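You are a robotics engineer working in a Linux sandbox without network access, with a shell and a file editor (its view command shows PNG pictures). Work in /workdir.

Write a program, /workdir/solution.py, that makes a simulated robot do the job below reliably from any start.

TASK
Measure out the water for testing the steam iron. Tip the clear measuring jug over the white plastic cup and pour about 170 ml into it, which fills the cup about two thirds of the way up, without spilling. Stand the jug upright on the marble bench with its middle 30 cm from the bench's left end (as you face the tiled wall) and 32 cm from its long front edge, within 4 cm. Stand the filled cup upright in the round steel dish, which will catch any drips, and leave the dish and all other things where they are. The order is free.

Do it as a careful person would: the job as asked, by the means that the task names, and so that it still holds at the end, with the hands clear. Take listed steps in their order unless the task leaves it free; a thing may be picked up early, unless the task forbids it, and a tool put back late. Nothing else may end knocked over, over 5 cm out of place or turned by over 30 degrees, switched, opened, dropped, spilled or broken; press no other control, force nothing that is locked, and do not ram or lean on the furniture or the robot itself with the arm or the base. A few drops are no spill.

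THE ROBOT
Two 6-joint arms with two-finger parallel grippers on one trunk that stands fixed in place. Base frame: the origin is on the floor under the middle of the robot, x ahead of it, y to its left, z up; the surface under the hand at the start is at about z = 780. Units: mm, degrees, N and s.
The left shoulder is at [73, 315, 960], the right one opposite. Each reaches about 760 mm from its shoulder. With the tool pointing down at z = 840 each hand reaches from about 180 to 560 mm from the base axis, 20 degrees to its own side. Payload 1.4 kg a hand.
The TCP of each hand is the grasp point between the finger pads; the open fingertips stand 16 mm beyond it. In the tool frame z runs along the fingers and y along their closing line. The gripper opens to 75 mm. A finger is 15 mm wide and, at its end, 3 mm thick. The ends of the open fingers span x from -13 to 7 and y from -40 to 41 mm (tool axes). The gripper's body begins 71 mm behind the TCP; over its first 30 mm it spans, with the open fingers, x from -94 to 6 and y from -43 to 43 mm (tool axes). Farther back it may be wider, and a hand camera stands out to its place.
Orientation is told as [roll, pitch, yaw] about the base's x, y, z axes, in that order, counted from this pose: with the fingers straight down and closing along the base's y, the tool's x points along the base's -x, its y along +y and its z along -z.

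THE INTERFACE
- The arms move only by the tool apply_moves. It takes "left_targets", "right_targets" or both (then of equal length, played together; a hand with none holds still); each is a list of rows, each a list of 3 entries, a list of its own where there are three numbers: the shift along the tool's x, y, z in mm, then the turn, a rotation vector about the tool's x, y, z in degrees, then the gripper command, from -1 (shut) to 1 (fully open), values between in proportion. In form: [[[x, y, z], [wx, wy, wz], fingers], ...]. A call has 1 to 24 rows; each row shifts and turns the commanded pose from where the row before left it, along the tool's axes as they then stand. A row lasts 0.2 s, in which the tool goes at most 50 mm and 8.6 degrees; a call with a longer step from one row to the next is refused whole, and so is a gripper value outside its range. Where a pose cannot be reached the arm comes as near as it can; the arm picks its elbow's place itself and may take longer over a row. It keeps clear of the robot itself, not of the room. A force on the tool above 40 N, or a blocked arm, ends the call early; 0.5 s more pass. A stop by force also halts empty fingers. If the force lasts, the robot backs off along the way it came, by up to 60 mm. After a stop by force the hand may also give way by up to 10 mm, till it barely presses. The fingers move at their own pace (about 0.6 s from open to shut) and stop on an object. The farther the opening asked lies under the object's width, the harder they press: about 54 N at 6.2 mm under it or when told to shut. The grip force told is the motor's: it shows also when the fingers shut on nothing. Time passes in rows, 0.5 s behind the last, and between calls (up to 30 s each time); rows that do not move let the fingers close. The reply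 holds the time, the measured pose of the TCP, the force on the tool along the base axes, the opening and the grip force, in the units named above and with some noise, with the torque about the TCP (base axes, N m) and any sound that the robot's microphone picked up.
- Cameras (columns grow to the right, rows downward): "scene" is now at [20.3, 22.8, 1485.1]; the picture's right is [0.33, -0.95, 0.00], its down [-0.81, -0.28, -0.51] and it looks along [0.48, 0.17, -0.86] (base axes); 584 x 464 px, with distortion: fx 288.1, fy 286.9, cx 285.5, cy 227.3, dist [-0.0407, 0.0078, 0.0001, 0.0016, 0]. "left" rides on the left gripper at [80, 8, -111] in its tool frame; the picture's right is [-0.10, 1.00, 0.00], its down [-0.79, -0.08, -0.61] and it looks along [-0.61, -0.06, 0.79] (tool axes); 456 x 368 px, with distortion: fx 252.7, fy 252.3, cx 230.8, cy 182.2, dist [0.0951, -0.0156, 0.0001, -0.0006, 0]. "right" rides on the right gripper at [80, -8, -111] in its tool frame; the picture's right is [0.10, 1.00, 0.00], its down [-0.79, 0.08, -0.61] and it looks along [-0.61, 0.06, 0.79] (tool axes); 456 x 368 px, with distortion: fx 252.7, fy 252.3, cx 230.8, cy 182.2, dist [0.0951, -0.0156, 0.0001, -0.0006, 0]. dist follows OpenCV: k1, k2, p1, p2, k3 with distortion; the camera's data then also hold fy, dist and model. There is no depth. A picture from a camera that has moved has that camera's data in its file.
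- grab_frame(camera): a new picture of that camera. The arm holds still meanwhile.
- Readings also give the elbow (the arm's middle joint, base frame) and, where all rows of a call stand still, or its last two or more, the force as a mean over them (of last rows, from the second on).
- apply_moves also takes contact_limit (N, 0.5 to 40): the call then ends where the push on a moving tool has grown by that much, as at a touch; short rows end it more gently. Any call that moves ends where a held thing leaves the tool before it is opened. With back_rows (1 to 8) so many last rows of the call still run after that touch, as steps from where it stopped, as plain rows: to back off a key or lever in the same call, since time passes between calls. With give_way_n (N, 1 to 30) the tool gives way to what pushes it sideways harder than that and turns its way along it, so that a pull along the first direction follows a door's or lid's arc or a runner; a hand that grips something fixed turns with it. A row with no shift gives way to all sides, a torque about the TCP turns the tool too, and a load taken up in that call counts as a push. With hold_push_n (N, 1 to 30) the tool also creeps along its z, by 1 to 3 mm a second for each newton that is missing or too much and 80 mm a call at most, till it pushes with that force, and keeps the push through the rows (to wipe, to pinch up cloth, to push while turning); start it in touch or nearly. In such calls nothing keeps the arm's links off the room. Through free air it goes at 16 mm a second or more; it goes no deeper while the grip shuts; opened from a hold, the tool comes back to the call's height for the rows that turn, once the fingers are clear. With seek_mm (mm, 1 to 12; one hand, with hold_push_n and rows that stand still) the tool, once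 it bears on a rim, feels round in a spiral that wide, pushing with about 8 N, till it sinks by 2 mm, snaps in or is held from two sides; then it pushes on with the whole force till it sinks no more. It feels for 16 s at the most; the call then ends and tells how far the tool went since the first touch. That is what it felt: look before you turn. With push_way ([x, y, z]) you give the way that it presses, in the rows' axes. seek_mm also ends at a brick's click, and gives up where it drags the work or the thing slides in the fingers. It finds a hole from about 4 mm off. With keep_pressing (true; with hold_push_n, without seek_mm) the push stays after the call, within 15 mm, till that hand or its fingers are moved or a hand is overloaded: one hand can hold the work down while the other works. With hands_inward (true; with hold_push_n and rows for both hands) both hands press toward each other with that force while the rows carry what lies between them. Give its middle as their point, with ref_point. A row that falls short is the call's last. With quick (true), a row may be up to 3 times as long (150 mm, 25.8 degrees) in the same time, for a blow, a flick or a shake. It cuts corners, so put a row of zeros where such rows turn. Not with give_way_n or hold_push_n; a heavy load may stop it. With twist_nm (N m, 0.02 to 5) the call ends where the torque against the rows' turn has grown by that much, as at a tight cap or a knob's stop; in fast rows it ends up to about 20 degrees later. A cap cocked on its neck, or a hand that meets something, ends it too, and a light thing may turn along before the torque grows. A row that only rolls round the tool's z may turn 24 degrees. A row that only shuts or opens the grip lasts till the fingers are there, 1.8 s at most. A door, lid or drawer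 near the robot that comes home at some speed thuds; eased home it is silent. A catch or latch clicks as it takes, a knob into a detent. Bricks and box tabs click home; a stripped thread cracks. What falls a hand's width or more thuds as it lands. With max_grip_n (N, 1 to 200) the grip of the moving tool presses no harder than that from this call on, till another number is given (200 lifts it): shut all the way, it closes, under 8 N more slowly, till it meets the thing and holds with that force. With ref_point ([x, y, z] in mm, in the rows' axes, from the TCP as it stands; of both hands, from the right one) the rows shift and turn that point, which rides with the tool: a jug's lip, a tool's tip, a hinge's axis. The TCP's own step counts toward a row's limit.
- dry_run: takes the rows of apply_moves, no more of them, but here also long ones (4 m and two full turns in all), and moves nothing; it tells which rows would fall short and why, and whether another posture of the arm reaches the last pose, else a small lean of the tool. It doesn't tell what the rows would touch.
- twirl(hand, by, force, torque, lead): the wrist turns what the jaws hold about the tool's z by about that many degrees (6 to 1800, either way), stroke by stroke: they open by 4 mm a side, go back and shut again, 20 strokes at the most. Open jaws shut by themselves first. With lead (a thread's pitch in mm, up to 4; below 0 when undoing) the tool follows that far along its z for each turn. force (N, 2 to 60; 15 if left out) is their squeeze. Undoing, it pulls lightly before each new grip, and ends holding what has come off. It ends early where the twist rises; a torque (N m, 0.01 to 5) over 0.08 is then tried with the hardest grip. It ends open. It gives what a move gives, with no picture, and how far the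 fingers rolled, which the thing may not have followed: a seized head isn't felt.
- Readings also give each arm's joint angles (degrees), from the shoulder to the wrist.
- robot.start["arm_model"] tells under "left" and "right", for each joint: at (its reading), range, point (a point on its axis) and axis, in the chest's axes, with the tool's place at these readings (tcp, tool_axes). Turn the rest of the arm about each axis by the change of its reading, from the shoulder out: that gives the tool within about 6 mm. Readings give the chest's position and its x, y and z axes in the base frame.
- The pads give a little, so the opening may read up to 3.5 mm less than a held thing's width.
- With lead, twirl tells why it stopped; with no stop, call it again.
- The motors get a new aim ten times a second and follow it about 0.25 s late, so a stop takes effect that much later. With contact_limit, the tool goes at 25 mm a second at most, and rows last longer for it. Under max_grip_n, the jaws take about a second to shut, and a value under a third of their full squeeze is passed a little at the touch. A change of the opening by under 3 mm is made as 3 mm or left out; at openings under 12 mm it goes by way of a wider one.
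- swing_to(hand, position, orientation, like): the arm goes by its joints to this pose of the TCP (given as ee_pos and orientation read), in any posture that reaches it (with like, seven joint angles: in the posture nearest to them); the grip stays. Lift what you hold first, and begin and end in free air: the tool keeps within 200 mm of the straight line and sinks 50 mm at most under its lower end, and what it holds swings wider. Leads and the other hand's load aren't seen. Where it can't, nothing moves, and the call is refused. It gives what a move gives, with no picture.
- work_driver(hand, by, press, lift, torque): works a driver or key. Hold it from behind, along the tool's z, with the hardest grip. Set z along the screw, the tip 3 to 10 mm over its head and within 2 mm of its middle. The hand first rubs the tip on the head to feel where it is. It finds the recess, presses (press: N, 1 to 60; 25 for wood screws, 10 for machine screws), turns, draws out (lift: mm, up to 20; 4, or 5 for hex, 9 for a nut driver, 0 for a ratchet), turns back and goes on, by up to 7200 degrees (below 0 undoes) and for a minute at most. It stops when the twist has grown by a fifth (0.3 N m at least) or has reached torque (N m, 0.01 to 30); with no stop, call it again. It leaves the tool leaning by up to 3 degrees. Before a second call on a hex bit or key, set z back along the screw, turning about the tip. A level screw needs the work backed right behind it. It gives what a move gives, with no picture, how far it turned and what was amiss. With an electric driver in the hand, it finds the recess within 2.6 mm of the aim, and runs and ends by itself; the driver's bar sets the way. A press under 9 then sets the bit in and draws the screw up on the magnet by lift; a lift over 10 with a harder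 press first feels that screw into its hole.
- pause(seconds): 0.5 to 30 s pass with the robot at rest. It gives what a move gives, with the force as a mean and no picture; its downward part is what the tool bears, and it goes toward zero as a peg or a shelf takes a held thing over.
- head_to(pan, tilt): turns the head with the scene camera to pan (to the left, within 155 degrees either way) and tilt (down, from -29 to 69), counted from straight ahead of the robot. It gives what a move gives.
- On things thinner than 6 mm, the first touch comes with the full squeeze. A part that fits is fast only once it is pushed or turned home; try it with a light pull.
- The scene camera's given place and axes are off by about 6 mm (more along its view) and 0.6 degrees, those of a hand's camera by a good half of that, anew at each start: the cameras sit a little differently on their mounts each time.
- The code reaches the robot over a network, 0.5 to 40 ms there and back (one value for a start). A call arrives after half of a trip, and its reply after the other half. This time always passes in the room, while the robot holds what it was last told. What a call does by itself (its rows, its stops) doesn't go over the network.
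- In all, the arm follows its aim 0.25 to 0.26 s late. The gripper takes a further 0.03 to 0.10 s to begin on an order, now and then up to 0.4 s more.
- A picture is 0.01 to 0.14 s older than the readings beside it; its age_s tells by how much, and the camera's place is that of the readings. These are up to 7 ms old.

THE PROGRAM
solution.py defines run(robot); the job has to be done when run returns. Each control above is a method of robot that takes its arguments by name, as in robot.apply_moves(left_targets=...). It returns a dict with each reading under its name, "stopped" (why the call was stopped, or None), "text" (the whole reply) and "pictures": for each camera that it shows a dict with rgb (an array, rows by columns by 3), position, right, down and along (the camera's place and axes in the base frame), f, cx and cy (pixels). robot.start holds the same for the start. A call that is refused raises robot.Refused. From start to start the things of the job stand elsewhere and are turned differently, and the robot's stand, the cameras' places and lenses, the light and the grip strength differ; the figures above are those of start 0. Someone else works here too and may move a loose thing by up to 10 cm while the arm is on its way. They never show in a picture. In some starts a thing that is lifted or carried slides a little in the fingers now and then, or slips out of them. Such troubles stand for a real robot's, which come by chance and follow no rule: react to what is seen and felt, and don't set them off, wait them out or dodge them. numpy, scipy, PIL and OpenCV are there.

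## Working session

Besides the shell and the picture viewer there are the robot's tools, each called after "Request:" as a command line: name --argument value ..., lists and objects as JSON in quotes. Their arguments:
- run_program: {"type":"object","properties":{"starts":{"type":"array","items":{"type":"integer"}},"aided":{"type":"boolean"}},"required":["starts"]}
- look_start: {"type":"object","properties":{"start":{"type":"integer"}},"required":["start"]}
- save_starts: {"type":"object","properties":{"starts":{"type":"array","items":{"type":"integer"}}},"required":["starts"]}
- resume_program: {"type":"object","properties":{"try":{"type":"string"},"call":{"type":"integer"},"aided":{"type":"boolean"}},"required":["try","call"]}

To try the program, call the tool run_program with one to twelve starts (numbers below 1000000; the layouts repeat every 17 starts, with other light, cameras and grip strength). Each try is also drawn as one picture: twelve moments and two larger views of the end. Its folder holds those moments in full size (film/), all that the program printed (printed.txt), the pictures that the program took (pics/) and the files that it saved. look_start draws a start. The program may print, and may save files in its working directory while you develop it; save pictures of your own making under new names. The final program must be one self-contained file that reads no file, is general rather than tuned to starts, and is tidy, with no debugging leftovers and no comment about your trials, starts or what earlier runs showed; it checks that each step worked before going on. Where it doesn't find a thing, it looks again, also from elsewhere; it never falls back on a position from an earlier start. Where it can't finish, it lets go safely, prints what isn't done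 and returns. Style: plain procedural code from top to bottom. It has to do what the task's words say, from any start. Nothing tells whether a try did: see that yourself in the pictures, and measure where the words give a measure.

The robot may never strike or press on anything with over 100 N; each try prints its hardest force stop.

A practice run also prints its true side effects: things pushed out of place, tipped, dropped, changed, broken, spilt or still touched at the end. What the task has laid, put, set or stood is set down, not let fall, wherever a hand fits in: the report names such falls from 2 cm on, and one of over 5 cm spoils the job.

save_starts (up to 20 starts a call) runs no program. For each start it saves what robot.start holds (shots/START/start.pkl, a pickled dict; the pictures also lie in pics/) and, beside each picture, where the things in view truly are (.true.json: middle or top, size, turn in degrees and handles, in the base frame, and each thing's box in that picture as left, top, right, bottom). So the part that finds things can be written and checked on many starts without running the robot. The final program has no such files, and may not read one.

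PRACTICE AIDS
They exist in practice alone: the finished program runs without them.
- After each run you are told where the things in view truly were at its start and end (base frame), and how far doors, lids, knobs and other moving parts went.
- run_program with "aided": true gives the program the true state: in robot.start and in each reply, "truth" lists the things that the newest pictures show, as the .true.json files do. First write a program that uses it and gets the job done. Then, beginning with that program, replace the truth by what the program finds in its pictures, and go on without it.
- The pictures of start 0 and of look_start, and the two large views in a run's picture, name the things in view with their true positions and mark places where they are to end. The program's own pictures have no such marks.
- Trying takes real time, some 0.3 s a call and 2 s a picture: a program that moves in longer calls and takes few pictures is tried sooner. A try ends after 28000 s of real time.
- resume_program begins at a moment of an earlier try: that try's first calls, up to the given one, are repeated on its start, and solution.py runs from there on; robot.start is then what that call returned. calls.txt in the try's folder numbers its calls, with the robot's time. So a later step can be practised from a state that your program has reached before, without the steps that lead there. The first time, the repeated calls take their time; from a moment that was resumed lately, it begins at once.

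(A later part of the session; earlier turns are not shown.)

```bash
cd /workdir/dev; cat plan.py
```

```text
# ---------------------------------------------------------------- planning

BENCH_Z = 780.0
WHY = {}  #dbg
CUP_HEIGHT, CUP_TOP, CUP_FOOT, CUP_FLOOR = 100.0, 37.0, 28.0, 2.0
DISH_HEIGHT, DISH_TOP, DISH_FLOOR = 42.0, 75.0, 14.0
LIP, GRIP_POINT, JUG_CENTRE = np.array([73.5, 0.0, 145.0]), np.array([-92.0, 0.0, 72.0]), np.array([5.0, 0.0, 42.0])
JUG_MIDDLE, JUG_LEAN, GRIP_FLEX = 6.0, 70.0, 5.0
CAMERA_AXES = {'left': np.array([[-0.10, 1.0, 0.0], [-0.79, -0.08, -0.61], [-0.61, -0.06, 0.79]]),
               'right': np.array([[0.10, 1.0, 0.0], [-0.79, 0.08, -0.61], [-0.61, 0.06, 0.79]])}
# Balls (x, y, z, radius) that cover the hand, in the tool's axes, and the jug, in its own.
HAND_BALLS = np.array([[0, 0, 0, 20], [-15, 25, -35, 25], [-15, -25, -35, 25], [-19, 20, -88, 35], [-19, -20, -88, 35],
                       [-69, 20, -88, 35], [-69, -20, -88, 35], [-44, 0, -135, 46], [80, 0, -111, 18], [40, 0, -118, 14]], float)
JUG_BALLS = np.array([[0, 0, 55, 55], [3, 0, 105, 64], [-90, 0, 50, 15]]
                     + [[*(32 * way(angle)[:2]), 15, 19] for angle in range(0, 360, 60)], float)


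def jug_axes(spout, tilt):
    return turn(UP, spout) @ turn([0, 1, 0], tilt)


def holding(jug, side, flex=GRIP_FLEX):
    """The tool pose that holds the jug (foot, spout heading, tilt) by its handle; the soft pads let it hang by flex."""
    foot, spout, tilt = jug
    return foot + jug_axes(spout, tilt) @ GRIP_POINT, jug_axes(spout, tilt - flex) @ tool_axes(-90.0 * side, JUG_LEAN)


def pouring(cup, spout, tilt, near=1.0):
    """The jug with its lip over the cup and its wall clear of the rim, or, with near below 1, still short of that and higher."""
    slope = np.radians(tilt + 10.0)
    height = (30.0 * np.cos(slope) + 14.0) / np.sin(slope) + 20.0 * (1.0 - near)
    lip = cup + (CUP_HEIGHT + height) * UP - (45.0 - 38.0 * near) * way(spout)
    return lip - jug_axes(spout, tilt) @ LIP, spout, tilt


def parked(hand, swing, reach=230.0):
    return ARM_BASE[hand] + reach * way(swing) + 50.0 * UP, tool_axes(swing, 25.0)


def drawn_back(pose, distance, rise=0.0):
    return pose[0] - distance * way(heading(pose[1][:, 2])) + rise * UP, pose[1]


def view_pose(hand, target, bearing, elevation, distance, spot=(0.0, -0.22), roll=0.0):
    """The tool pose from which the hand's camera has the target at this spot of its picture."""
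    sight = np.cos(np.radians(elevation)) * way(bearing) - np.sin(np.radians(elevation)) * UP
    left = turn(sight, roll) @ way(bearing + 90.0)
    ray = np.array([spot[0], spot[1], 1.0]) @ CAMERA_AXES[hand]
    ray /= np.linalg.norm(ray)
    across = np.array([0.0, 1.0, 0.0]) - ray[1] * ray
    across /= np.linalg.norm(across)
    axes = np.column_stack([sight, left, np.cross(sight, left)]) @ np.array([ray, across, np.cross(ray, across)])
    return target - distance * sight - axes @ CAMERA_IN_TOOL[hand], axes


def placed(balls, point, axes):
    return np.column_stack([point + balls[:, :3] @ axes.T, balls[:, 3]])


def arm_balls(hand, pose):
    _, _, elbow, cuff, wrist, _ = arm_chain(hand, joints_for(hand, *pose)[0])[2]
    links = np.column_stack([[wrist, cuff, (elbow + 2 * cuff) / 3, (2 * elbow + cuff) / 3, elbow], [58, 50, 45, 45, 55]])
    return np.vstack([placed(HAND_BALLS, *pose), links])


def jug_balls(jug):
    return placed(JUG_BALLS, jug[0], jug_axes(jug[1], jug[2]))


def gap_between(balls, others):
    return np.min(np.linalg.norm(balls[:, None, :3] - others[:, :3], axis=2) - balls[:, None, 3] - others[:, 3])


def obstacles(scene, *names):
    """Upright cylinders (x, y, radius, top) for these things, the robot's plate and the cluttered back of the bench."""
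    sizes = {'cup': (CUP_TOP, CUP_HEIGHT), 'dish': (DISH_TOP, DISH_HEIGHT), 'jug': (62.0, LIP[2])}
    rows = [[-20.0, y, 145.0, 895.0] for y in range(-320, 321, 80)]
    if 'corner' in scene:
        rows.append([*(scene['corner'] + 5520.0 * way(scene['depth']))[:2], 5000.0, BENCH_Z + 300.0])
    rows += [[*scene[name][:2], sizes[name][0], BENCH_Z + sizes[name][1]] for name in names]
    if 'jug' in names:
        rows.append([*(scene['jug'] + GRIP_POINT[0] * way(scene['spout']))[:2], 15.0, BENCH_Z + LIP[2]])
    return np.array(rows)


def gap_to(balls, things):
    beside = np.linalg.norm(balls[:, None, :2] - things[:, :2], axis=2) - things[:, 2]
    above = balls[:, None, 2] - things[:, 3]
    outside = np.hypot(np.maximum(beside, 0.0), np.maximum(above, 0.0))
    return np.min(outside + np.minimum(np.maximum(beside, above), 0.0) - balls[:, None, 3])


def loaded_room(pose, weight, centre):
    """The room that the left arm has with the jug, for the pose and for its command, and how far the wrist sags."""
    q, room = joints_for('left', *pose)
    yields = sag('left', q, weight, centre)
    return min(room, joints_for('left', *arm_chain('left', q - yields)[:2])[1]), abs(yields[3])


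def jug_load_centre(side):
    return tool_axes(-90.0 * side, JUG_LEAN).T @ (JUG_CENTRE - GRIP_POINT)


def plan_travel(hand, start, goal, things):
    """Poses that take the empty hand to a goal: up, across and down, no higher than is needed to clear the things."""
    best = (-np.inf, None)
    for height in (900.0, 945.0, 990.0, 1035.0):
        first, last = [(point + max(height - point[2], 0.0) * UP, axes) for point, axes in (start, goal)]
        across = arc(hand, first, last)
        gap = gap_to(np.vstack([arm_balls(hand, pose) for pose in across]), things)
        merit = min(gap, 35.0) + 3.0 * min(joints_for(hand, *first)[1], joints_for(hand, *last)[1], 2.0) - height / 50.0
        if merit > best[0]:
            best = (merit, line(start, first, 20.0) + across + line(last, goal, 15.0))
    return best[1]


def plan_look(scene):
    """The pose from which the left camera looks down on the jug and all round it."""
    options = []
    for off, elevation, distance in itertools.product(range(-40, 41, 10), (44, 52, 60), (250, 290, 330)):
        pose = view_pose('left', scene['jug'] + 80.0 * UP, heading(scene['jug'] - ARM_BASE['left']) + off, elevation, distance, (0.0, -0.42))
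        room, gap = joints_for('left', *pose)[1], gap_to(arm_balls('left', pose), obstacles(scene, 'cup', 'dish', 'jug'))
        options.append((2.0 * min(room, 10.0) + min(gap, 30.0) - abs(off) / 10.0 - abs(elevation - 52.0) / 3.0 - abs(distance - 290.0) / 20.0, pose))
    return max(options, key=lambda option: option[0])[1]


def standoff(hand, pose):
    """How far back from a hold the hand first looks: as far as the arm can draw in."""
    return next((back for back in (80.0, 72.0, 64.0) if joints_for(hand, *drawn_back(pose, back))[1] > 5.0), 58.0)


def plan_side(scene):
    """From which side the jug's handle is taken: 1 with the spout to the hand's left, -1 with it to the right."""
    options = []
    for side in (1, -1):
        pose = holding((scene['jug'], scene['spout'], 0.0), side, 0.0)
        poses = [pose, drawn_back(pose, 60.0)]
        room = min(joints_for('left', *pose)[1] for pose in poses)
        gap = gap_to(np.vstack([arm_balls('left', pose) for pose in poses]), obstacles(scene, 'cup', 'dish'))
        options.append((room + min(gap, 20.0), side))
    return max(options)[1]


def open_share(cup, jug, eye):
    """The share of the cup's inner wall, where the water is to rise, that an eye sees past the jug."""
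    ring = np.array([way(angle) for angle in range(0, 360, 20)])
    hull = jug[0] + np.vstack([58.0 * ring + 145.0 * UP, 52.0 * ring + 60.0 * UP, LIP]) @ jug_axes(*jug[1:]).T
    wall = np.array([cup + 32.0 * way(heading(cup - eye) + angle) + height * UP for angle in range(-60, 61, 20) for height in (58.0, 74.0)])
    hull, wall = [np.float32(eye + (points - eye) * ((cup[2] + CUP_HEIGHT - eye[2]) / (points[:, 2:] - eye[2])))[:, :2] for points in (hull, wall)]
    hull = cv2.convexHull(np.ascontiguousarray(hull))
    return np.mean([cv2.pointPolygonTest(hull, point.tolist(), True) < -3.0 and flat(point - cup[:2]) < CUP_TOP - 3.0 for point in wall])


def plan_watch(cup, spout, side, tilt):
    """The best pose from which the right camera sees into the cup, and the jug beside it, with its merit."""
    jugs = [pouring(cup, spout, tilt - 17.0, 0.0), pouring(cup, spout, tilt - 8.0), pouring(cup, spout, tilt + 9.0)]
    taken = np.vstack([arm_balls('left', holding(jug, side)) for jug in jugs] + [jug_balls(jug) for jug in jugs])
    ring = np.array([way(angle) for angle in range(0, 360, 45)])
    cup_points = np.vstack([cup + CUP_HEIGHT * UP + 45.0 * ring, cup + 34.0 * ring])
    jug_points = jugs[0][0] + np.vstack([58.0 * ring + 145.0 * UP, 52.0 * ring + 70.0 * UP]) @ jug_axes(*jugs[0][1:]).T
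    best = (-np.inf, None)
    for ahead, elevation, distance in itertools.product((0, 15, 30, 45), (46, 51, 56), (250, 290, 330)):
        bearing = spout + side * (90.0 + ahead)
        eye = cup + CUP_HEIGHT * UP - distance * (np.cos(np.radians(elevation)) * way(bearing) - np.sin(np.radians(elevation)) * UP)
        sight = 25.0 * (open_share(cup, jugs[2], eye) - 1.0) - distance / 20.0 + elevation / 4.0 - abs(ahead - 20.0) / 15.0
        for spot, roll in itertools.product(((-0.3, -0.3), (0.0, -0.45), (0.3, -0.3)), range(-90, 91, 30)):
            pose = view_pose('right', cup + CUP_HEIGHT * UP, bearing, elevation, distance, spot, roll)
            room = joints_for('right', *pose)[1]
            if room < 8.0:
                continue
            local = (np.vstack([cup_points, jug_points]) - eye) @ pose[1] @ CAMERA_AXES['right'].T
            x, y = local[:, 0] / local[:, 2], local[:, 1] / local[:, 2]
            free = (np.abs(x) < 0.8) & (y > -0.66) & (y < np.minimum(np.abs(x) - 0.19, 0.25))
            gap = gap_between(arm_balls('right', pose), taken)
            merit = (sight + 30.0 * free[:8].mean() + 10.0 * free[8:16].mean() + 10.0 * free[16:].mean()
                     + 0.8 * min(gap - 45.0, 0.0) + 0.3 * min(room - 16.0, 0.0))
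            if gap > 22.0 and merit > best[0]:
                best = (merit, pose)
                WHY[round(spout)] = (round(merit), ahead, elevation, distance, spot, roll, round(room), round(gap), round(open_share(cup, jugs[2], eye), 2), free[:8].mean(), free[8:16].mean(), free[16:].mean())  #dbg
    return best


def plan_pour(scene, side, weight, tilt):
    """The spout's heading for pouring and the right hand's pose for watching it."""
    cup, options = scene['cup'], []
    for off in range(-60, 11, 5):
        spout = heading(cup - ARM_BASE['left']) + off + 90.0 * side
        jugs = [pouring(cup, spout, tilt - 17.0, 0.0), pouring(cup, spout, tilt), pouring(cup, spout, tilt + 12.0)]
        rooms, sags = zip(*[loaded_room(holding(jug, side), weight, jug_load_centre(side)) for jug in jugs])
        gap = min(gap_to(np.vstack([arm_balls('left', holding(jug, side)), jug_balls(jug)]), obstacles(scene, 'dish')) for jug in jugs)
        if min(rooms) > 4.0 and gap > 5.0:
            options.append((2.0 * min(min(rooms) - 16.0, 0.0) + min(gap - 25.0, 0.0) - 4.0 * sags[0], spout))
    best = (-np.inf, None, None)
    for merit, spout in sorted(options, reverse=True):
        if merit + 41.0 > best[0]:
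            sight, pose = plan_watch(cup, spout, side, tilt)
            best = max(best, (merit + sight, spout, pose), key=lambda plan: plan[0])
    if best[2] is None:
        raise Trouble('the cup stands where the jug cannot be tipped over it')
    return best[1:]


def plan_carry(start, end, side, weight, things, other_arm):
    """Tool poses that take the jug from start to end on the lowest clear way; the wrist swings about the arm's base."""
    ends = []
    for jug in (start, end):
        grip, toward = holding(jug, side)[0], jug[1] - 90.0 * side
        reach = grip - 140.0 * way(toward) - ARM_BASE['left']
        ends.append(np.array([heading(reach), flat(reach), grip[2], wrap(toward - heading(reach))]))
    best = (-np.inf, None)
    for level, bulge in itertools.product((30.0, 80.0, 135.0), (0.0, 35.0, -35.0, -70.0)):
        jugs = []
        for t in np.linspace(0.0, 1.0, 31):
            along = ease((t - 0.05) / 0.9)
            swing, reach, height, off = ends[0] + along * (ends[1] - ends[0])
            grip = ARM_BASE['left'] + (reach + bulge * np.sin(np.pi * along)) * way(swing) + 140.0 * way(swing + off)
            grip[2] = height + max(BENCH_Z + GRIP_POINT[2] + level - height, 0.0) * ease(t / 0.25) * ease((1.0 - t) / 0.25)
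            spout, tilt = swing + off + 90.0 * side, start[2] * (1.0 - ease(t / 0.4)) + end[2] * ease((t - 0.6) / 0.4)
            jugs.append((grip - jug_axes(spout, tilt) @ GRIP_POINT, spout, tilt))
        room = min(loaded_room(holding(jug, side), weight, jug_load_centre(side))[0] for jug in jugs[2:-2:2])
        balls = np.vstack([np.vstack([arm_balls('left', holding(jug, side)), jug_balls(jug)]) for jug in jugs[5:-5:2]])
        gap = min(gap_to(balls, things), gap_between(balls, other_arm))
        merit = min(gap, 30.0) + 2.0 * min(room, 10.0) - level / 12.0 - abs(bulge) / 35.0
        if merit > best[0]:
            best = (merit, [holding(jug, side) for jug in jugs])
    return thinned(best[1])


def thinned(poses, step=80.0, spin=15.0):
    """A path's poses after the first, evenly spaced."""
    points, turns = np.array([pose[0] for pose in poses]), Rotation.from_matrix([pose[1] for pose in poses])
    lengths = np.maximum(np.linalg.norm(np.diff(points, axis=0), axis=1) / step, np.degrees((turns[1:] * turns[:-1].inv()).magnitude()) / spin)
    marks = np.concatenate([[0.0], np.cumsum(lengths + 1e-6)])
    picks = np.linspace(0.0, marks[-1], int(marks[-1]) + 2)[1:]
    return list(zip(np.column_stack([np.interp(picks, marks, column) for column in points.T]), Slerp(marks, turns)(picks).as_matrix()))


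def plan_stand(scene, goal, side, weight):
    """The jug standing at its place, turned so that the arm reaches it easily and the hand can draw back."""
    options = []
    for off in range(-60, 61, 5):
        spout = heading(goal - ARM_BASE['left']) + off + 90.0 * side
        jug = (goal + JUG_MIDDLE * way(spout), spout, 0.0)
        pose = holding(jug, side)
        back = drawn_back(pose, 70.0)
        room, yields = loaded_room((pose[0] + 30.0 * UP, pose[1]), weight, jug_load_centre(side))
        gap = gap_to(np.vstack([arm_balls('left', pose), arm_balls('left', back)]), obstacles(scene, 'cup', 'dish'))
        options.append((min(room, joints_for('left', *back)[1], 20.0) + min(gap, 35.0) - 0.5 * yields, jug))
    return max(options, key=lambda option: option[0])[1]


def cup_pose(foot, toward, lean, back=0.0):
    """The right tool pose that holds the cup by its sides, or that stands back from there."""
    return foot + 55.0 * UP - (4.0 + back) * way(toward), tool_axes(toward, lean)


def plan_cup(scene):
    """The lean of the right tool, and its headings for taking the cup and for standing it in the dish."""
    plans = []
    for lean in (66.0, 58.0):
        merits, headings = [], []
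        for foot, others in ((scene['cup'], ('jug', 'dish')), (scene['dish'] + DISH_FLOOR * UP, ('jug',))):
            options = []
            for off in range(-70, 71, 5):
                toward = heading(foot - ARM_BASE['right']) + off
                poses = [cup_pose(foot + rise * UP, toward, lean, back) for back, rise in ((0, 0), (0, 60), (70, 0), (70, 60))]
                room = min(joints_for('right', *pose)[1] for pose in poses)
                gap = gap_to(np.vstack([arm_balls('right', pose) for pose in poses]), obstacles(scene, *others))
                options.append((min(room, 14.0) - 14.0 + 0.7 * min(gap - 25.0, 0.0) - abs(off) / 25.0, toward))
            merits.append(max(options)[0])
            headings.append(max(options)[1])
        plans.append((min(merits) + lean / 2.0, lean, *headings))
    return max(plans)[1:]
```

```bash
cd /workdir/dev; cat see.py
```

```text
# ---------------------------------------------------------------- seeing

JUG_FOOT, JUG_TOP, JUG_WALL, JUG_FLOOR = 48.1, 58.7, 1.8, 4.0
SPOUT_REACH, SPOUT_WIDTH, USUAL_LEVEL = 12.0, 17.5, 80.0
HANDLE_LINE = np.vstack([[[-60.0, 131.5], [-68.0, 131.5], [-75.7, 131.5], [-82.6, 130.2], [-88.8, 126.1], [-92.9, 119.9]],
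                         np.linspace([-94.2, 113.0], [-91.5, 32.0], 10)])
HANDLE_THICK, HANDLE_WIDE, HANDLE_ROUND = 4.8, 10.0, 3.0
RANDOM = np.random.default_rng(0)
# Corners of a finger (from its inner face) and of the gripper's body, in the tool's axes.
FINGER = np.array([[8.2, 25.0, -62.0], [3.7, 7.0, -4.0], [3.7, 3.7, 17.0], [-14.2, 1.0, 14.0], [-34.0, -1.3, -38.0], [5.0, 0.0, -70.0], [5.0, 27.0, -70.0]])
GRIPPER_BODY = np.array([[x, y, z] for x, z in ((10.0, -66.0), (30.0, -85.0)) for y in (-45.0, 45.0)])


def study(picture):
    """A picture without its distortion, as maps of lightness, of tint toward teal and of edge directions, from blurred to sharp."""
    lens = np.array([[picture['f'], 0.0, picture['cx']], [0.0, picture['fy'], picture['cy']], [0.0, 0.0, 1.0]])
    maps = cv2.initUndistortRectifyMap(lens, np.array(picture['dist'], float), None, lens, picture['rgb'].shape[1::-1], cv2.CV_32FC1)
    logs = np.log(cv2.GaussianBlur(picture['rgb'].astype(np.float32), (0, 0), 0.6) + 12.0)
    inside = cv2.erode(cv2.remap(np.ones_like(logs[..., 0]), *maps, cv2.INTER_NEAREST), np.ones((3, 3)))
    logs = cv2.remap(logs, *maps, cv2.INTER_LINEAR, borderMode=cv2.BORDER_REPLICATE)
    gx, gy = cv2.Sobel(logs, -1, 1, 0) / 8.0, cv2.Sobel(logs, -1, 0, 1) / 8.0
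    xx, xy, yy = (gx * gx).mean(axis=2), (gx * gy).mean(axis=2), (gy * gy).mean(axis=2)
    usual = xx + yy + cv2.GaussianBlur(xx + yy, (0, 0), 2.0) + 15.0 * np.percentile((xx + yy)[inside > 0], 25) + 0.004 ** 2
    edges = np.dstack([1.5 * (yy - xx) / usual, -3.0 * xy / usual, inside]) * inside[..., None]
    return {'position': np.array(picture['position'], float), 'lens': lens @ np.array([picture['right'], picture['down'], picture['along']]),
            'edges': [cv2.GaussianBlur(edges, (0, 0), blur) for blur in (3.0, 1.6, 0.6)],
            'light': logs.mean(axis=2), 'teal': logs[..., 1:].mean(axis=2) - logs[..., 0]}


def project(picture, points):
    """The pixels (column, row) of points in the base frame."""
    points = np.asarray(points, np.float32)
    camera = np.column_stack([picture['lens'], -picture['lens'] @ picture['position']])
    return cv2.perspectiveTransform(points.reshape(-1, 1, 3), camera).reshape(*points.shape[:-1], 2)


def sample(image, pixels, outside=0.0):
    return cv2.remap(image, pixels, None, cv2.INTER_LINEAR, borderValue=(outside,) * 4)


def circle(radius, height, first=0.0, last=360.0, count=36):
    angles = np.radians(np.linspace(first, last, count + 1))
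    return np.column_stack([radius * np.cos(angles), radius * np.sin(angles), height + 0.0 * angles])


def pieces_of(curves):
    return np.concatenate([np.stack([curve[:-1], curve[1:]], axis=1) for curve in curves])


def flanks(foot, top, height, eye, count):
    """The two sides of a tapered vessel as the eye sees them, and the near arc of its foot."""
    spread = np.degrees(np.arccos(np.clip((foot + (top - foot) * eye[2] / height) / flat(eye), -1.0, 1.0)))
    first, last = heading(eye) - spread, heading(eye) + spread
    sides = [np.linspace(foot * way(angle), top * way(angle) + height * UP, count + 1) for angle in (first, last)]
    return sides + [circle(foot, 0.5, first, last, count)]


def jug_radius(height):
    return JUG_FOOT + (JUG_TOP - JUG_FOOT) * height / LIP[2]


# Each outline is a list of curves in the thing's own axes, as seen from an eye given in those axes.

def cup_outline(eye):
    half = 180.0 if eye[2] > CUP_HEIGHT else 75.0
    return [circle(CUP_TOP - 0.8, CUP_HEIGHT, heading(eye) - half, heading(eye) + half, int(half / 5.0))] + flanks(CUP_FOOT, CUP_TOP, CUP_HEIGHT - 3.0, eye, 10)


def dish_outline(eye):
    return [circle(DISH_TOP - 1.0, DISH_HEIGHT - 3.5), circle(63.5, DISH_FLOOR, heading(eye) + 80.0, heading(eye) + 280.0, 20)]


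def body_outline(eye):
    return [circle(JUG_TOP, LIP[2], count=60)] + flanks(JUG_FOOT, JUG_TOP, LIP[2], eye, 16)


def water_outline(eye, level):
    """The edge of the water in the upright jug; from below, the water itself bends the far half out of place."""
    half = 180.0 if eye[2] > level else 72.0
    return [circle(jug_radius(level) - JUG_WALL, level, heading(eye) - half, heading(eye) + half, int(half / 5.0))]


def jug_outline(eye):
    spout = SPOUT_REACH * np.exp(-(np.linspace(-180.0, 180.0, 61) / SPOUT_WIDTH) ** 2)
    centre = np.insert(HANDLE_LINE, 1, 0.0, axis=1)
    along = np.gradient(centre, axis=0)
    outward, normal = [v / np.linalg.norm(v, axis=1, keepdims=True) for v in (np.cross(along, [0.0, 1.0, 0.0]), np.cross(along, eye - centre))]
    offset = (HANDLE_ROUND * normal + (HANDLE_THICK - HANDLE_ROUND) * np.sign(np.sum(normal * outward, axis=1, keepdims=True)) * outward
              + (HANDLE_WIDE - HANDLE_ROUND) * np.sign(normal * [0.0, 1.0, 0.0]))
    floor = [circle(JUG_FOOT - 2.4, JUG_FLOOR, heading(eye) - 70.0, heading(eye) + 70.0, 12)] if eye[2] < USUAL_LEVEL else []
    return [circle(JUG_TOP + spout, LIP[2], -180.0, 180.0, 60), centre + offset, centre - offset] + body_outline(eye)[1:] + floor


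def agreement(picture, pieces, sharpness):
    """How well placed pieces of outline lie along the picture's edges, from -1 to 1, and the share of them that is in view."""
    ends = project(picture, pieces)
    dx, dy = np.moveaxis(ends[..., 1, :] - ends[..., 0, :], -1, 0)
    edges = sample(picture['edges'][sharpness], (ends[..., 0, :] + ends[..., 1, :]) / 2.0)
    along = (edges[..., 0] * (dx * dx - dy * dy) + edges[..., 1] * 2.0 * dx * dy) / (dx * dx + dy * dy + 1e-9)
    return along.mean(axis=1), edges[..., 2].mean(axis=1)


def fit(picture, outline, foot, axes, spread, level=None, rounds=18, count=240):
    """The pose near the given one at which an outline lies best on the picture's edges, found by narrowing random tries.

    spread holds what may be expected of the shifts (mm) and turns (degrees) in the base frame, and of the jug's water level.
    """
    random, middle = RANDOM, np.array([0.0, 0.0, 60.0])
    mean, scatter = np.zeros(7), np.eye(7)
    for step in range(rounds + 1):
        tries = np.vstack([mean, random.multivariate_normal(mean, scatter, count * (step < rounds))])
        changes = tries * spread
        turned = Rotation.from_rotvec(changes[:, 3:6], degrees=True).as_matrix() @ axes
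        feet = foot + axes @ middle + changes[:, :3] - turned @ middle
        eye = (picture['position'] - feet[0]) @ turned[0]
        water = water_outline(eye, level) if level else []
        pieces = pieces_of(outline(eye) + water)
        pieces = (pieces.reshape(-1, 3) @ turned.transpose(0, 2, 1) + feet[:, None]).reshape(len(feet), -1, 2, 3)
        if level:
            pieces[:, 1 - len(water[0]):] += (turned[:, :, 2] * changes[:, 6:])[:, None, None]
        scores, shown = agreement(picture, pieces, min(3 * step // rounds, 2))
        best = tries[np.argsort(0.002 * np.sum(tries ** 2, axis=1) - scores)[:count // 8]]
        mean, scatter = best.mean(axis=0), 0.3 * scatter + 0.7 * (best - mean).T @ (best - mean) / len(best)
    return {'foot': feet[0], 'axes': turned[0], 'level': level and level + changes[0, 6], 'score': scores[0] / max(shown[0], 0.55)}


def best_of(fits):
    return max(fits, key=lambda found: found['score'])


def fit_handle(picture, body):
    """The fit of the whole jug, from a fit of its round body and a search for its handle and spout."""
    turns = [body['axes'] @ turn(UP, angle) for angle in range(0, 360, 3)]
    pieces = [pieces_of(jug_outline((picture['position'] - body['foot']) @ axes)) @ axes.T + body['foot'] for axes in turns]
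    scores = agreement(picture, np.array(pieces), 1)[0]
    peaks = [k for k in np.argsort(-scores) if scores[k] >= max(scores[k - 1], scores[(k + 1) % len(scores)])]
    return best_of([fit(picture, jug_outline, body['foot'], turns[k], [3, 3, 3, 1.5, 1.5, 3, 2], body['level'], 12, 160) for k in peaks[:3]])


def hand_picture(arm):
    """A picture of the hand's camera. Open fingers tell where the camera truly sits; the gripper's own edges are blotted out."""
    hand = arm['hand']
    reply = arm['robot'].grab_frame(camera=hand)
    return hand_view(reply['pictures'][hand], read_pose(arm['reading'], hand), arm['reading'][hand + '_width'])


def hand_view(picture, pose, width):
    picture = study(picture)
    fingers = [(FINGER + [0.0, width / 2.0, 0.0]) * [1.0, side, 1.0] for side in (1.0, -1.0)]
    if width > 30.0:
        edges = [np.linspace(finger[k], finger[k + 1], 9) for finger in fingers for k in (0, 1, 3)]
        found = fit(picture, lambda eye: edges, *pose, [2.5, 2.5, 2.5, 0, 0, 0, 0], None, 12, 160)
        if found['score'] > 0.45:
            picture['position'] = picture['position'] + pose[0] - found['foot']
    free = np.ones(picture['light'].shape, np.float32)
    for corners in fingers + [GRIPPER_BODY]:
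        cv2.fillConvexPoly(free, cv2.convexHull(project(picture, pose[0] + corners @ pose[1].T).astype(np.int32)), 0.0)
    picture['edges'] = [edges * cv2.erode(free, np.ones((7, 7)))[..., None] for edges in picture['edges']]
    return picture


def find_bench(picture):
    """The bench's front left corner, where two long edges of the light top meet, the heading of its depth and the jug's goal; empty if unsure."""
    cell, half = 5.0, 260
    x, y = np.meshgrid(*[cell * np.arange(-half, half + 1)] * 2, indexing='ij')
    plan = sample(picture['light'], project(picture, np.dstack([x, y, np.full(x.shape, BENCH_Z)])), np.nan)
    brightest, best, bench = np.nanpercentile(plan, 95), 0.5, {}
    for depth in np.arange(-80.0, 80.1, 1.0):
        turned = cv2.warpAffine(plan, cv2.getRotationMatrix2D((half, half), -depth, 1.0), plan.shape, borderValue=np.nan)
        light = np.clip((turned - brightest + 1.1) / 0.4, 0.0, 1.0)
        front = np.clip((np.roll(turned, -1, 0) - np.roll(turned, 1, 0)) / 0.25, -1.0, 1.0) * np.roll(light, -2, 0)
        end = np.clip((np.roll(turned, 1, 1) - np.roll(turned, -1, 1)) / 0.25, -1.0, 1.0) * np.roll(light, 2, 1)
        front = cv2.blur(np.nan_to_num(front), (160, 1), anchor=(159, 0), borderType=cv2.BORDER_CONSTANT)
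        end = cv2.blur(np.nan_to_num(end), (1, 140), anchor=(0, 0), borderType=cv2.BORDER_CONSTANT)
        scores = (np.maximum(front, 0.0) * np.maximum(end, 0.0))[half:]
        ahead, aside = np.unravel_index(np.argmax(scores), scores.shape)
        if scores[ahead, aside] > best:
            best, corner = scores[ahead, aside], cell * (ahead * way(depth) + (aside - half) * way(depth + 90.0)) + BENCH_Z * UP
            bench = {'corner': corner, 'depth': depth, 'goal': corner + GOAL_FROM_FRONT * way(depth) + GOAL_FROM_END * way(depth - 90.0)}
    return bench


def likeness(picture, name, feet, turned, level):
    """From 0 to 1: whether the jug's water, the inside of the cup or the wall of the dish is as dark and tinted as it should be."""
    part, beside, light, teal = {
        'jug': (circle(40.0, level), circle(72.0, level), -0.27, 0.04),
        'cup': (circle(34.0, 78.0, 130.0, 230.0), np.vstack([circle(48.0, CUP_HEIGHT, 70.0, 290.0), circle(42.0, 0.0, -110.0, 110.0)]), -0.27, -0.06),
        'dish': (circle(69.0, 26.0, 100.0, 260.0), circle(50.0, DISH_FLOOR), -0.8, -0.08)}[name]
    part, beside = [project(picture, ring[::2] @ turned.transpose(0, 2, 1) + feet[:, None]) for ring in (part, beside)]
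    shares = [(np.median(sample(picture[kind], part), axis=1) - np.percentile(sample(picture[kind], beside), rank, axis=1)) / usual
              for kind, rank, usual in (('light', 70, light), ('teal', 50, teal))]
    return np.prod(np.interp(shares, [0.0, 0.5, 1.8, 2.6], [0.0, 1.0, 1.0, 0.0]), axis=0)


def scan(picture, name, places, level):
    """The best fit of the jug, the cup or the dish standing at one of these places; None if it isn't seen there."""
    outline, water, enough = {'jug': (body_outline, level, 0.35), 'cup': (cup_outline, None, 0.36), 'dish': (dish_outline, None, 0.5)}[name]
    eyes = picture['position'] - places
    turned = Rotation.from_euler('z', np.arctan2(eyes[:, 1], eyes[:, 0])[:, None]).as_matrix()
    alike = likeness(picture, name, places, turned, level)
    kept = np.argsort(-alike)[:1500]
    pieces = pieces_of(outline(np.array([np.median(np.hypot(eyes[kept, 0], eyes[kept, 1])), 0.0, eyes[0, 2]])))
    scores = alike[kept] * agreement(picture, pieces @ turned[kept].transpose(0, 2, 1)[:, None] + places[kept, None, None], 1)[0]
    fits = []
    for _ in range(3):
        best = kept[np.argmax(scores)]
        found = fit(picture, outline, places[best], turned[best], [5, 5, 1.5, 0, 0, 0, 8], water, 9, 120)
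        fits.append(dict(found, score=found['score'] * likeness(picture, name, found['foot'][None], turned[best][None], level)[0]))
        scores[np.linalg.norm(places[kept] - places[best], axis=1) < 25.0] = -1.0
    return best_of(fits) if best_of(fits)['score'] > enough else None


def cup_inside(height):
    return CUP_FOOT - 1.5 + (CUP_TOP - CUP_FOOT) * height / CUP_HEIGHT


def water_steps(picture, cup):
    eye = (picture['position'] - cup['foot']) @ cup['axes']
    angles, heights = np.radians(heading(eye) + np.arange(110.0, 251.0, 2.5))[:, None], np.arange(0.0, 95.0, 0.5)
    wall = np.dstack([cup_inside(heights) * np.cos(angles), cup_inside(heights) * np.sin(angles), heights + 0.0 * angles])
    at_rim = wall + (eye - wall) * ((CUP_HEIGHT - heights) / (eye[2] - heights))[:, None]
    shown = cv2.erode(np.uint8(np.hypot(at_rim[..., 0], at_rim[..., 1]) < CUP_TOP - 2.5), np.ones((1, 13)))
    pixels = project(picture, wall @ cup['axes'].T + cup['foot'])
    kernel = np.concatenate([np.ones(8), [0.0], -np.ones(8)])[None] / 8.0
    teal, light = [cv2.filter2D(sample(picture[kind], pixels), -1, kernel) for kind in ('teal', 'light')]
    return heights, shown, teal, light


def waterline(picture, cup):
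    """The height of the water in the cup, where its far wall turns darker and more teal; 0 if none shows."""
    heights, shown, teal, light = water_steps(picture, cup)
    teal, light = [np.sum(np.tanh(steps) * shown, axis=0) / np.maximum(shown.sum(axis=0), 15) for steps in (teal / 0.04, -light / 0.1)]
    steps = np.sqrt(np.maximum(teal, 0.0) * np.maximum(light, 0.0))
    note('wl %.2f' % steps.max(), end=' ')  #dbg
    return float(heights[np.argmax(steps)]) if steps.max() > 0.38 else 0.0
```

```bash
cd /workdir/dev; cat job.py
```

```text
# ---------------------------------------------------------------- the job

WANTED, SHORT, STOP_LAG = 170.0, 150.0, 1.6
GOAL_FROM_END, GOAL_FROM_FRONT = 300.0, 320.0
CUP_SPREAD, CLOSE_SPREAD = [3, 3, 0.5, 0, 0, 0, 0], [5, 5, 5, 1.5, 1.5, 1.5, 0]
JUG_OPENING, CUP_OPENING, CUP_WEIGHT = 38.0, 75.0, 1.9
# Where the left arm waits (swing, reach) and how far the head turns, in each further look at the bench.
LOOKS = ((80.0, 230.0, 0.0), (-30.0, 400.0, 0.0), (80.0, 230.0, -20.0), (-30.0, 400.0, 20.0), (125.0, 260.0, 15.0))


def cup_volume(level):
    return np.pi * np.mean(cup_inside(np.linspace(CUP_FLOOR, level, 20)) ** 2) * max(level - CUP_FLOOR, 0.0) / 1000.0


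def jug_weight(level):
    return 1.05 + 9.81e-6 * np.pi * (jug_radius(level / 2.0) - JUG_WALL) ** 2 * (level - JUG_FLOOR)


def jug_level(weight):
    levels = np.linspace(JUG_FLOOR, LIP[2], 30)
    return float(np.interp(weight, jug_weight(levels), levels))


def travel(arm, goal, scene):
    if np.linalg.norm(arm['pose'][0] - goal[0]) > 1.0:
        follow(arm, plan_travel(arm['hand'], arm['pose'], goal, obstacles(scene, *[name for name in ('cup', 'dish', 'jug') if name in scene])))


def scene_picture(robot):
    return study(robot.grab_frame(camera='scene')['pictures']['scene'])


def bench_places(scene, name):
    """Where a thing may stand: on the bench, or, the cup, on the floor of the dish."""
    deep, along = np.meshgrid(np.arange(20.0, 520.0, 7.0), np.arange(20.0, 1100.0, 7.0))
    places = scene['corner'] + np.outer(deep, way(scene['depth'])) + np.outer(along, way(scene['depth'] - 90.0))
    if name == 'cup' and 'dish' in scene:
        places[np.linalg.norm(places - scene['dish'], axis=1) < DISH_TOP - CUP_FOOT, 2] += DISH_FLOOR
    return places


def dish_in_place(picture, scene):
    """The fit of the dish where it was last seen, though partly hidden; None if it isn't there."""
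    found = 'dish' in scene and fit(picture, dish_outline, scene['dish'], np.eye(3), [2, 2, 0, 0, 0, 0, 0])
    note('dish in place', found and (round(found['score'], 2), found['foot'] - scene['dish']))  #dbg
    return found if found and found['score'] > 0.25 else None


def survey(arms, scene):
    """Find the bench, the dish, the cup and the jug with the head's camera, looking again past the arm where one is hidden."""
    robot, missing, pictures = arms['left']['robot'], ['dish', 'cup', 'jug'], []
    pan, tilt = robot.start['head pan, tilt']
    travel(arms['right'], parked('right', -75.0), scene)
    for swing, reach, aside in LOOKS:
        travel(arms['left'], parked('left', swing, reach), scene)
        robot.head_to(pan=pan + aside, tilt=tilt)
        pictures.append(scene_picture(robot))
        if 'corner' not in scene:
            scene.update(find_bench(pictures[-1]))
        while 'corner' in scene and pictures:
            picture = pictures.pop(0)
            for name in list(missing):
                found = scan(picture, name, bench_places(scene, name), scene['level']) or (name == 'dish' and dish_in_place(picture, scene))
                note('scan', name, found and (found['foot'], round(found['score'], 2), found['level']), off=found and (name, found['foot']))  #dbg
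                if found:
                    scene[name] = np.array([*found['foot'][:2], BENCH_Z + DISH_FLOOR * (found['foot'][2] > BENCH_Z + DISH_FLOOR / 2.0)])
                    scene['level'] = found['level'] or scene['level']
                    missing.remove(name)
        if not missing:
            return
    raise Trouble('the %s was not seen' % ' or the '.join(missing if 'corner' in scene else ['bench']))


def close_in(arm, outline, seen, hold, stages):
    """Lead the open hand to its hold on a thing (a pose in the thing's axes), fitting the thing anew at each stage."""
    for back, spread, enough in stages:
        glide(arm, drawn_back((seen['foot'] + seen['axes'] @ hold[0], seen['axes'] @ hold[1]), back), 9.0)
        picture, last = hand_picture(arm), seen
        seen = best_of([fit(picture, outline, seen['foot'], seen['axes'], spread, seen['level'], 24, 600) for _ in range(2)])
        note('close', back, round(seen['score'], 2), (seen['foot'] - last['foot']) @ arm['pose'][1], rv(seen['axes'], last['axes']), seen['level'])  #dbg
        if seen['score'] < enough:
            raise Trouble('the %s hand does not see clearly what it is to take' % arm['hand'])
    glide(arm, (seen['foot'] + seen['axes'] @ hold[0], seen['axes'] @ hold[1]), 6.0)
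    return seen


def grasp(arm, widths, force):
    set_fingers(arm, 0.0, max_grip_n=force)
    arm['widths'] = widths
    rep(arm, 'grasp')  #dbg
    check(arm, None)


def withdraw(arm, opening):
    """Open the hand and draw it straight back from the thing that it was at."""
    arm['widths'], arm['weight'] = None, 0.0
    if arm['opening'] != opening:
        set_fingers(arm, opening)
    follow(arm, line(arm['pose'], drawn_back(arm['pose'], 65.0, 10.0), 8.0))


def camera_offset(seen, surveyed):
    """How far the hand finds a thing from where the head's camera had it; the same is to be expected of other places."""
    offset = seen['foot'] - surveyed
    return offset if flat(offset) < 30.0 else offset * UP


def carry(left, load, end, scene, other):
    things = obstacles(scene, 'cup', 'dish')
    for pose in plan_carry(load['jug'], end, load['side'], left['weight'], things, arm_balls('right', other['pose'])):
        bear(left, pose)
    load['jug'] = end


def lift_jug(left, load, level):
    """Take up the jug's weight by degrees, and raise it a little."""
    foot, spout, _ = load['jug']
    left['centre'] = jug_load_centre(load['side'])
    for rise, share in ((0.0, 0.5), (8.0, 1.0), (30.0, 1.0)):
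        left['weight'], load['jug'] = share * jug_weight(level), (foot + rise * UP, spout, 0.0)
        bear(left, holding(load['jug'], load['side'], share * GRIP_FLEX), rise > 10.0)
    for _ in range(3):
        if measured(left)[0][2] < left['pose'][0][2] - 10.0:
            bear(left, left['pose'])
    rep(left, 'lifted')  #dbg


def lower_jug(left, load):
    """Lower the jug to the bench and hand its weight over by degrees."""
    foot, spout, _ = load['jug']
    weight = left['weight']
    for rise, share in ((-18.0, 1.0), (-30.0, 1.0), (-30.0, 0.5), (-30.0, 0.0)):
        left['weight'], left['trim'] = share * weight, share * left['trim']
        bear(left, holding((foot + rise * UP, spout, 0.0), load['side'], share * GRIP_FLEX), False)
    rep(left, 'lowered')  #dbg


def watch_cup(right, cup, spread):
    picture = hand_picture(right)
    cup = fit(picture, cup_outline, cup['foot'], cup['axes'], spread, None, 15, 300)
    if cup['score'] < 0.45:
        raise Trouble('the cup is not seen where it stood')
    return picture, cup


def tip(left, hold, jug):
    axes = jug_axes(jug[1], jug[2])
    bear(left, (jug[0] + axes @ hold['point'], axes @ hold['axes']))


def mend_hold(left, hold, picture, cup, place, spread, trust):
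    """Fit the held jug beside the cup, and mend the hold (the tool's pose in the jug's axes) by what is seen. Gives whether it was."""
    point, axes = measured(left)
    upright = cup['axes'] @ axes @ hold['axes'].T
    foot = cup['foot'] + cup['axes'] @ (point - place) - upright @ hold['point']
    seen = best_of([fit(picture, jug_outline, foot, upright, spread, None, 21, 400) for _ in range(3 if trust == 1.0 else 1)])
    note('   jug %.2f cup %.2f' % (seen['score'], cup['score']), end=' ')  #dbg
    if seen['score'] < 0.28:
        return False
    lip = place + (seen['foot'] + seen['axes'] @ LIP - cup['foot']) @ cup['axes']
    note('lip', (lip - place - CUP_HEIGHT * UP) @ turn(UP, heading(upright[:, 0])), 'rot', rv(seen['axes'], upright) @ turn(UP, heading(upright[:, 0])), end=' ')  #dbg
    if trust == 1.0:
        hold['axes'] = seen['axes'].T @ cup['axes'] @ axes
    hold['point'] = hold['point'] + trust * (hold['axes'] @ axes.T @ (point - lip) + LIP - hold['point'])
    return True


def pour(arms, load, scene):
    """Tip the jug over the cup while the right camera watches its lip and the rising water."""
    left, right, side, place = arms['left'], arms['right'], load['side'], scene['cup']
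    onset = np.degrees(np.arctan2(LIP[2] - scene['level'], JUG_TOP))
    spout, watch = plan_pour(scene, side, left['weight'], onset)
    right['opening'] = 4.0
    travel(right, watch, scene)
    picture, cup = watch_cup(right, {'foot': place, 'axes': np.eye(3)}, [13, 13, 10, 3, 3, 0, 0])
    note('watch', round(cup['score'], 2), cup['foot'] - place, rv(cup['axes'], np.eye(3)), 'onset', onset, 'side', side)  #dbg
    weight, tilt, unseen = left['weight'], onset - 17.0, 0
    hold = {'point': GRIP_POINT, 'axes': holding((place, 0.0, 0.0), side)[1]}
    carry(left, load, pouring(place, spout, tilt, 0.0), scene, right)
    try:
        for short, near, spread in ((17.0, 0.0, [13, 13, 13, 3.5, 3.5, 4, 0]), (12.0, 0.5, CLOSE_SPREAD), (8.0, 1.0, CLOSE_SPREAD), (6.0, 1.0, CLOSE_SPREAD)):
            picture, cup = watch_cup(right, cup, CUP_SPREAD)
            if not mend_hold(left, hold, picture, cup, place, spread, 1.0):
                raise Trouble('the jug is not seen beside the cup')
            tilt = onset - short
            note('')  #dbg
            tip(left, hold, pouring(place, spout, tilt, near))
        volumes, clocks = [cup_volume(waterline(picture, cup))] * 2, [left['reading']['clock'] - 1.0] * 2
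        while tilt < onset + (16.0 if volumes[-1] > volumes[0] + 25.0 else 9.0):
            picture, cup = watch_cup(right, cup, CUP_SPREAD)
            volumes.append(max(cup_volume(waterline(picture, cup)), volumes[-1]))
            clocks.append(left['reading']['clock'])
            rate = min((volumes[-1] - volumes[-3]) / (clocks[-1] - clocks[-3]), 30.0)
            note('t %.1f tilt %.1f meas %.1f vol %.0f rate %.0f' % (clocks[-1], tilt, np.degrees(np.arccos((measured(left)[1] @ hold['axes'].T)[2, 2])), volumes[-1], rate), end=' ')  #dbg
            scene['poured'], left['weight'] = volumes[-1], weight - 0.00981 * (volumes[-1] - volumes[0])
            if volumes[-1] + STOP_LAG * rate > WANTED:
                break
            unseen = 0 if mend_hold(left, hold, picture, cup, place, CLOSE_SPREAD, 0.3) else unseen + 1
            note('')  #dbg
            if unseen > 3:
                raise Trouble('the jug is not seen over the cup')
            tilt += np.interp(volumes[-1], [50.0, 125.0], [1.4, 0.35])
            tip(left, hold, pouring(place, spout, tilt))
    finally:
        for back, near in ((7.0, 1.0), (14.0, 0.6), (40.0, 0.0)):
            if holds(left):
                tip(left, hold, pouring(place, spout, max(tilt - back, onset - 17.0), near))
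    picture, cup = watch_cup(right, cup, CUP_SPREAD)
    scene['poured'] = cup_volume(waterline(picture, cup))
    note('\nPOURED vol %.0f' % scene['poured'], 'cup', round(cup['score'], 2))  #dbg


def serve_jug(arms, scene):
    """Take the jug by its handle, fill the cup if it is still short of water, and stand the jug at its place."""
    left, surveyed = arms['left'], scene['jug']
    left['opening'] = JUG_OPENING
    travel(left, plan_look(scene), scene)
    picture = hand_picture(left)
    seen = fit_handle(picture, fit(picture, body_outline, surveyed, np.eye(3), [13, 13, 10, 3, 3, 0, 5], scene['level'], 21, 400))
    note('over', round(seen['score'], 2), seen['foot'] - surveyed, heading(seen['axes'][:, 0]), seen['level'])  #dbg
    if seen['score'] < 0.4 or flat(seen['foot'] - surveyed) > 40.0:
        raise Trouble('the jug is not seen where it stood')
    scene['spout'] = heading(seen['axes'][:, 0])
    side = plan_side(scene)
    seen.update(foot=(surveyed + seen['foot']) / 2.0, axes=jug_axes(scene['spout'], 0.0))
    grip = holding((seen['foot'], scene['spout'], 0.0), side, 0.0)
    back = standoff('left', grip)
    travel(left, drawn_back(grip, back), scene)
    try:
        seen = close_in(left, jug_outline, seen, holding((np.zeros(3), 0.0, 0.0), side, 0.0),
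                        ((back, [10, 10, 10, 3, 3, 2.5, 2], 0.37), (42.0, [4, 4, 4, 1.5, 1.5, 1.5, 1], 0.32)))
        grasp(left, (7.0, 14.0), 200.0)
        scene['level'], spout = seen['level'], heading(seen['axes'][:, 0])
        load = {'side': side, 'jug': (left['pose'][0] - jug_axes(spout, 0.0) @ GRIP_POINT, spout, 0.0)}
        lift_jug(left, load, scene['level'])
        try:
            if scene['poured'] < SHORT:
                pour(arms, load, scene)
        finally:
            if holds(left):
                scene['level'] = jug_level(left['weight'])
                travel(arms['right'], parked('right', -75.0), scene)
                foot, spout, _ = plan_stand(scene, scene['goal'] + camera_offset(seen, surveyed), side, left['weight'])
                carry(left, load, (foot + 30.0 * UP, spout, 0.0), scene, arms['right'])
                lower_jug(left, load)
                scene['jug'], scene['spout'] = foot, spout
    finally:
        withdraw(left, JUG_OPENING)


def serve_cup(arms, scene):
    """Take the filled cup by its sides and stand it in the dish."""
    right, surveyed = arms['right'], scene['cup']
    travel(arms['left'], parked('left', LOOKS[0][0]), scene)
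    lean, take, put = plan_cup(scene)
    right['opening'] = CUP_OPENING
    back = standoff('right', cup_pose(surveyed, take, lean))
    travel(right, cup_pose(surveyed, take, lean, back), scene)
    try:
        seen = close_in(right, cup_outline, {'foot': surveyed, 'axes': np.eye(3), 'level': None}, cup_pose(np.zeros(3), take, lean),
                        ((back, [13, 13, 10, 3, 3, 0, 0], 0.35), (45.0, [4, 4, 4, 1.5, 1.5, 0, 0], 0.3), (24.0, [2.5, 2.5, 2.5, 1, 1, 0, 0], 0.25)))
        grasp(right, (60.0, 73.0), 12.0)
        offset = camera_offset(seen, surveyed)
        right['weight'], place, toward = CUP_WEIGHT, seen['foot'], take
        try:
            follow(right, line(right['pose'], cup_pose(place + 65.0 * UP, take, lean), 10.0))
            follow(right, arc('right', right['pose'], cup_pose(scene['dish'] + offset + 65.0 * UP, put, lean)))
            if not dish_in_place(scene_picture(right['robot']), scene):
                raise Trouble('the dish is not seen where it stood')
            place, toward = scene['dish'] + offset + DISH_FLOOR * UP, put
            scene['cup'] = scene['dish'] + DISH_FLOOR * UP
        finally:
            if holds(right):
                follow(right, arc('right', right['pose'], cup_pose(place + (65.0 - DISH_FLOOR) * UP, toward, lean)))
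                glide(right, right['pose'], 6.0)
                follow(right, line(right['pose'], cup_pose(place - 2.0 * UP, toward, lean), 6.0), False)
                right['weight'] = 0.0
                follow(right, [right['pose']], False)
                rep(right, 'cup down')  #dbg
    finally:
        withdraw(right, CUP_OPENING)


def still_to_do(scene):
    """What the last survey and the last look into the cup show to be undone, with the step that does it."""
    return [(what, step) for what, step, undone in (
        ('the cup is not filled', serve_jug, scene['poured'] < SHORT),
        ('the jug does not stand at its place', serve_jug, 'jug' not in scene or flat(scene['jug'] - JUG_MIDDLE * way(scene['spout']) - scene['goal']) > 25.0),
        ('the cup does not stand in the dish', serve_cup, 'cup' not in scene or 'dish' not in scene or flat(scene['cup'] - scene['dish']) > 35.0)) if undone]


def run(robot):
    robot = spy(robot)  #dbg
    arms = {hand: new_arm(robot, hand) for hand in HANDS}
    scene = {'poured': 0.0, 'level': USUAL_LEVEL, 'spout': 0.0}
    for arm in arms.values():
        follow(arm, line(arm['pose'], (np.append(arm['pose'][0][:2], 1010.0), arm['pose'][1])))
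    for rounds_left in range(7, -1, -1):
        try:
            survey(arms, scene)
            note('jug off', scene['jug'] - JUG_MIDDLE * way(scene['spout']) - scene['goal'], 'cup off', scene['cup'] - scene['dish'])  #dbg
            if not still_to_do(scene) or not rounds_left:
                break
            still_to_do(scene)[0][1](arms, scene)
        except (Trouble, robot.Refused) as trouble:
            print('A step did not work:', trouble)
    for what, _ in still_to_do(scene):
        print('Not done:', what)
    finish()  #dbg
```

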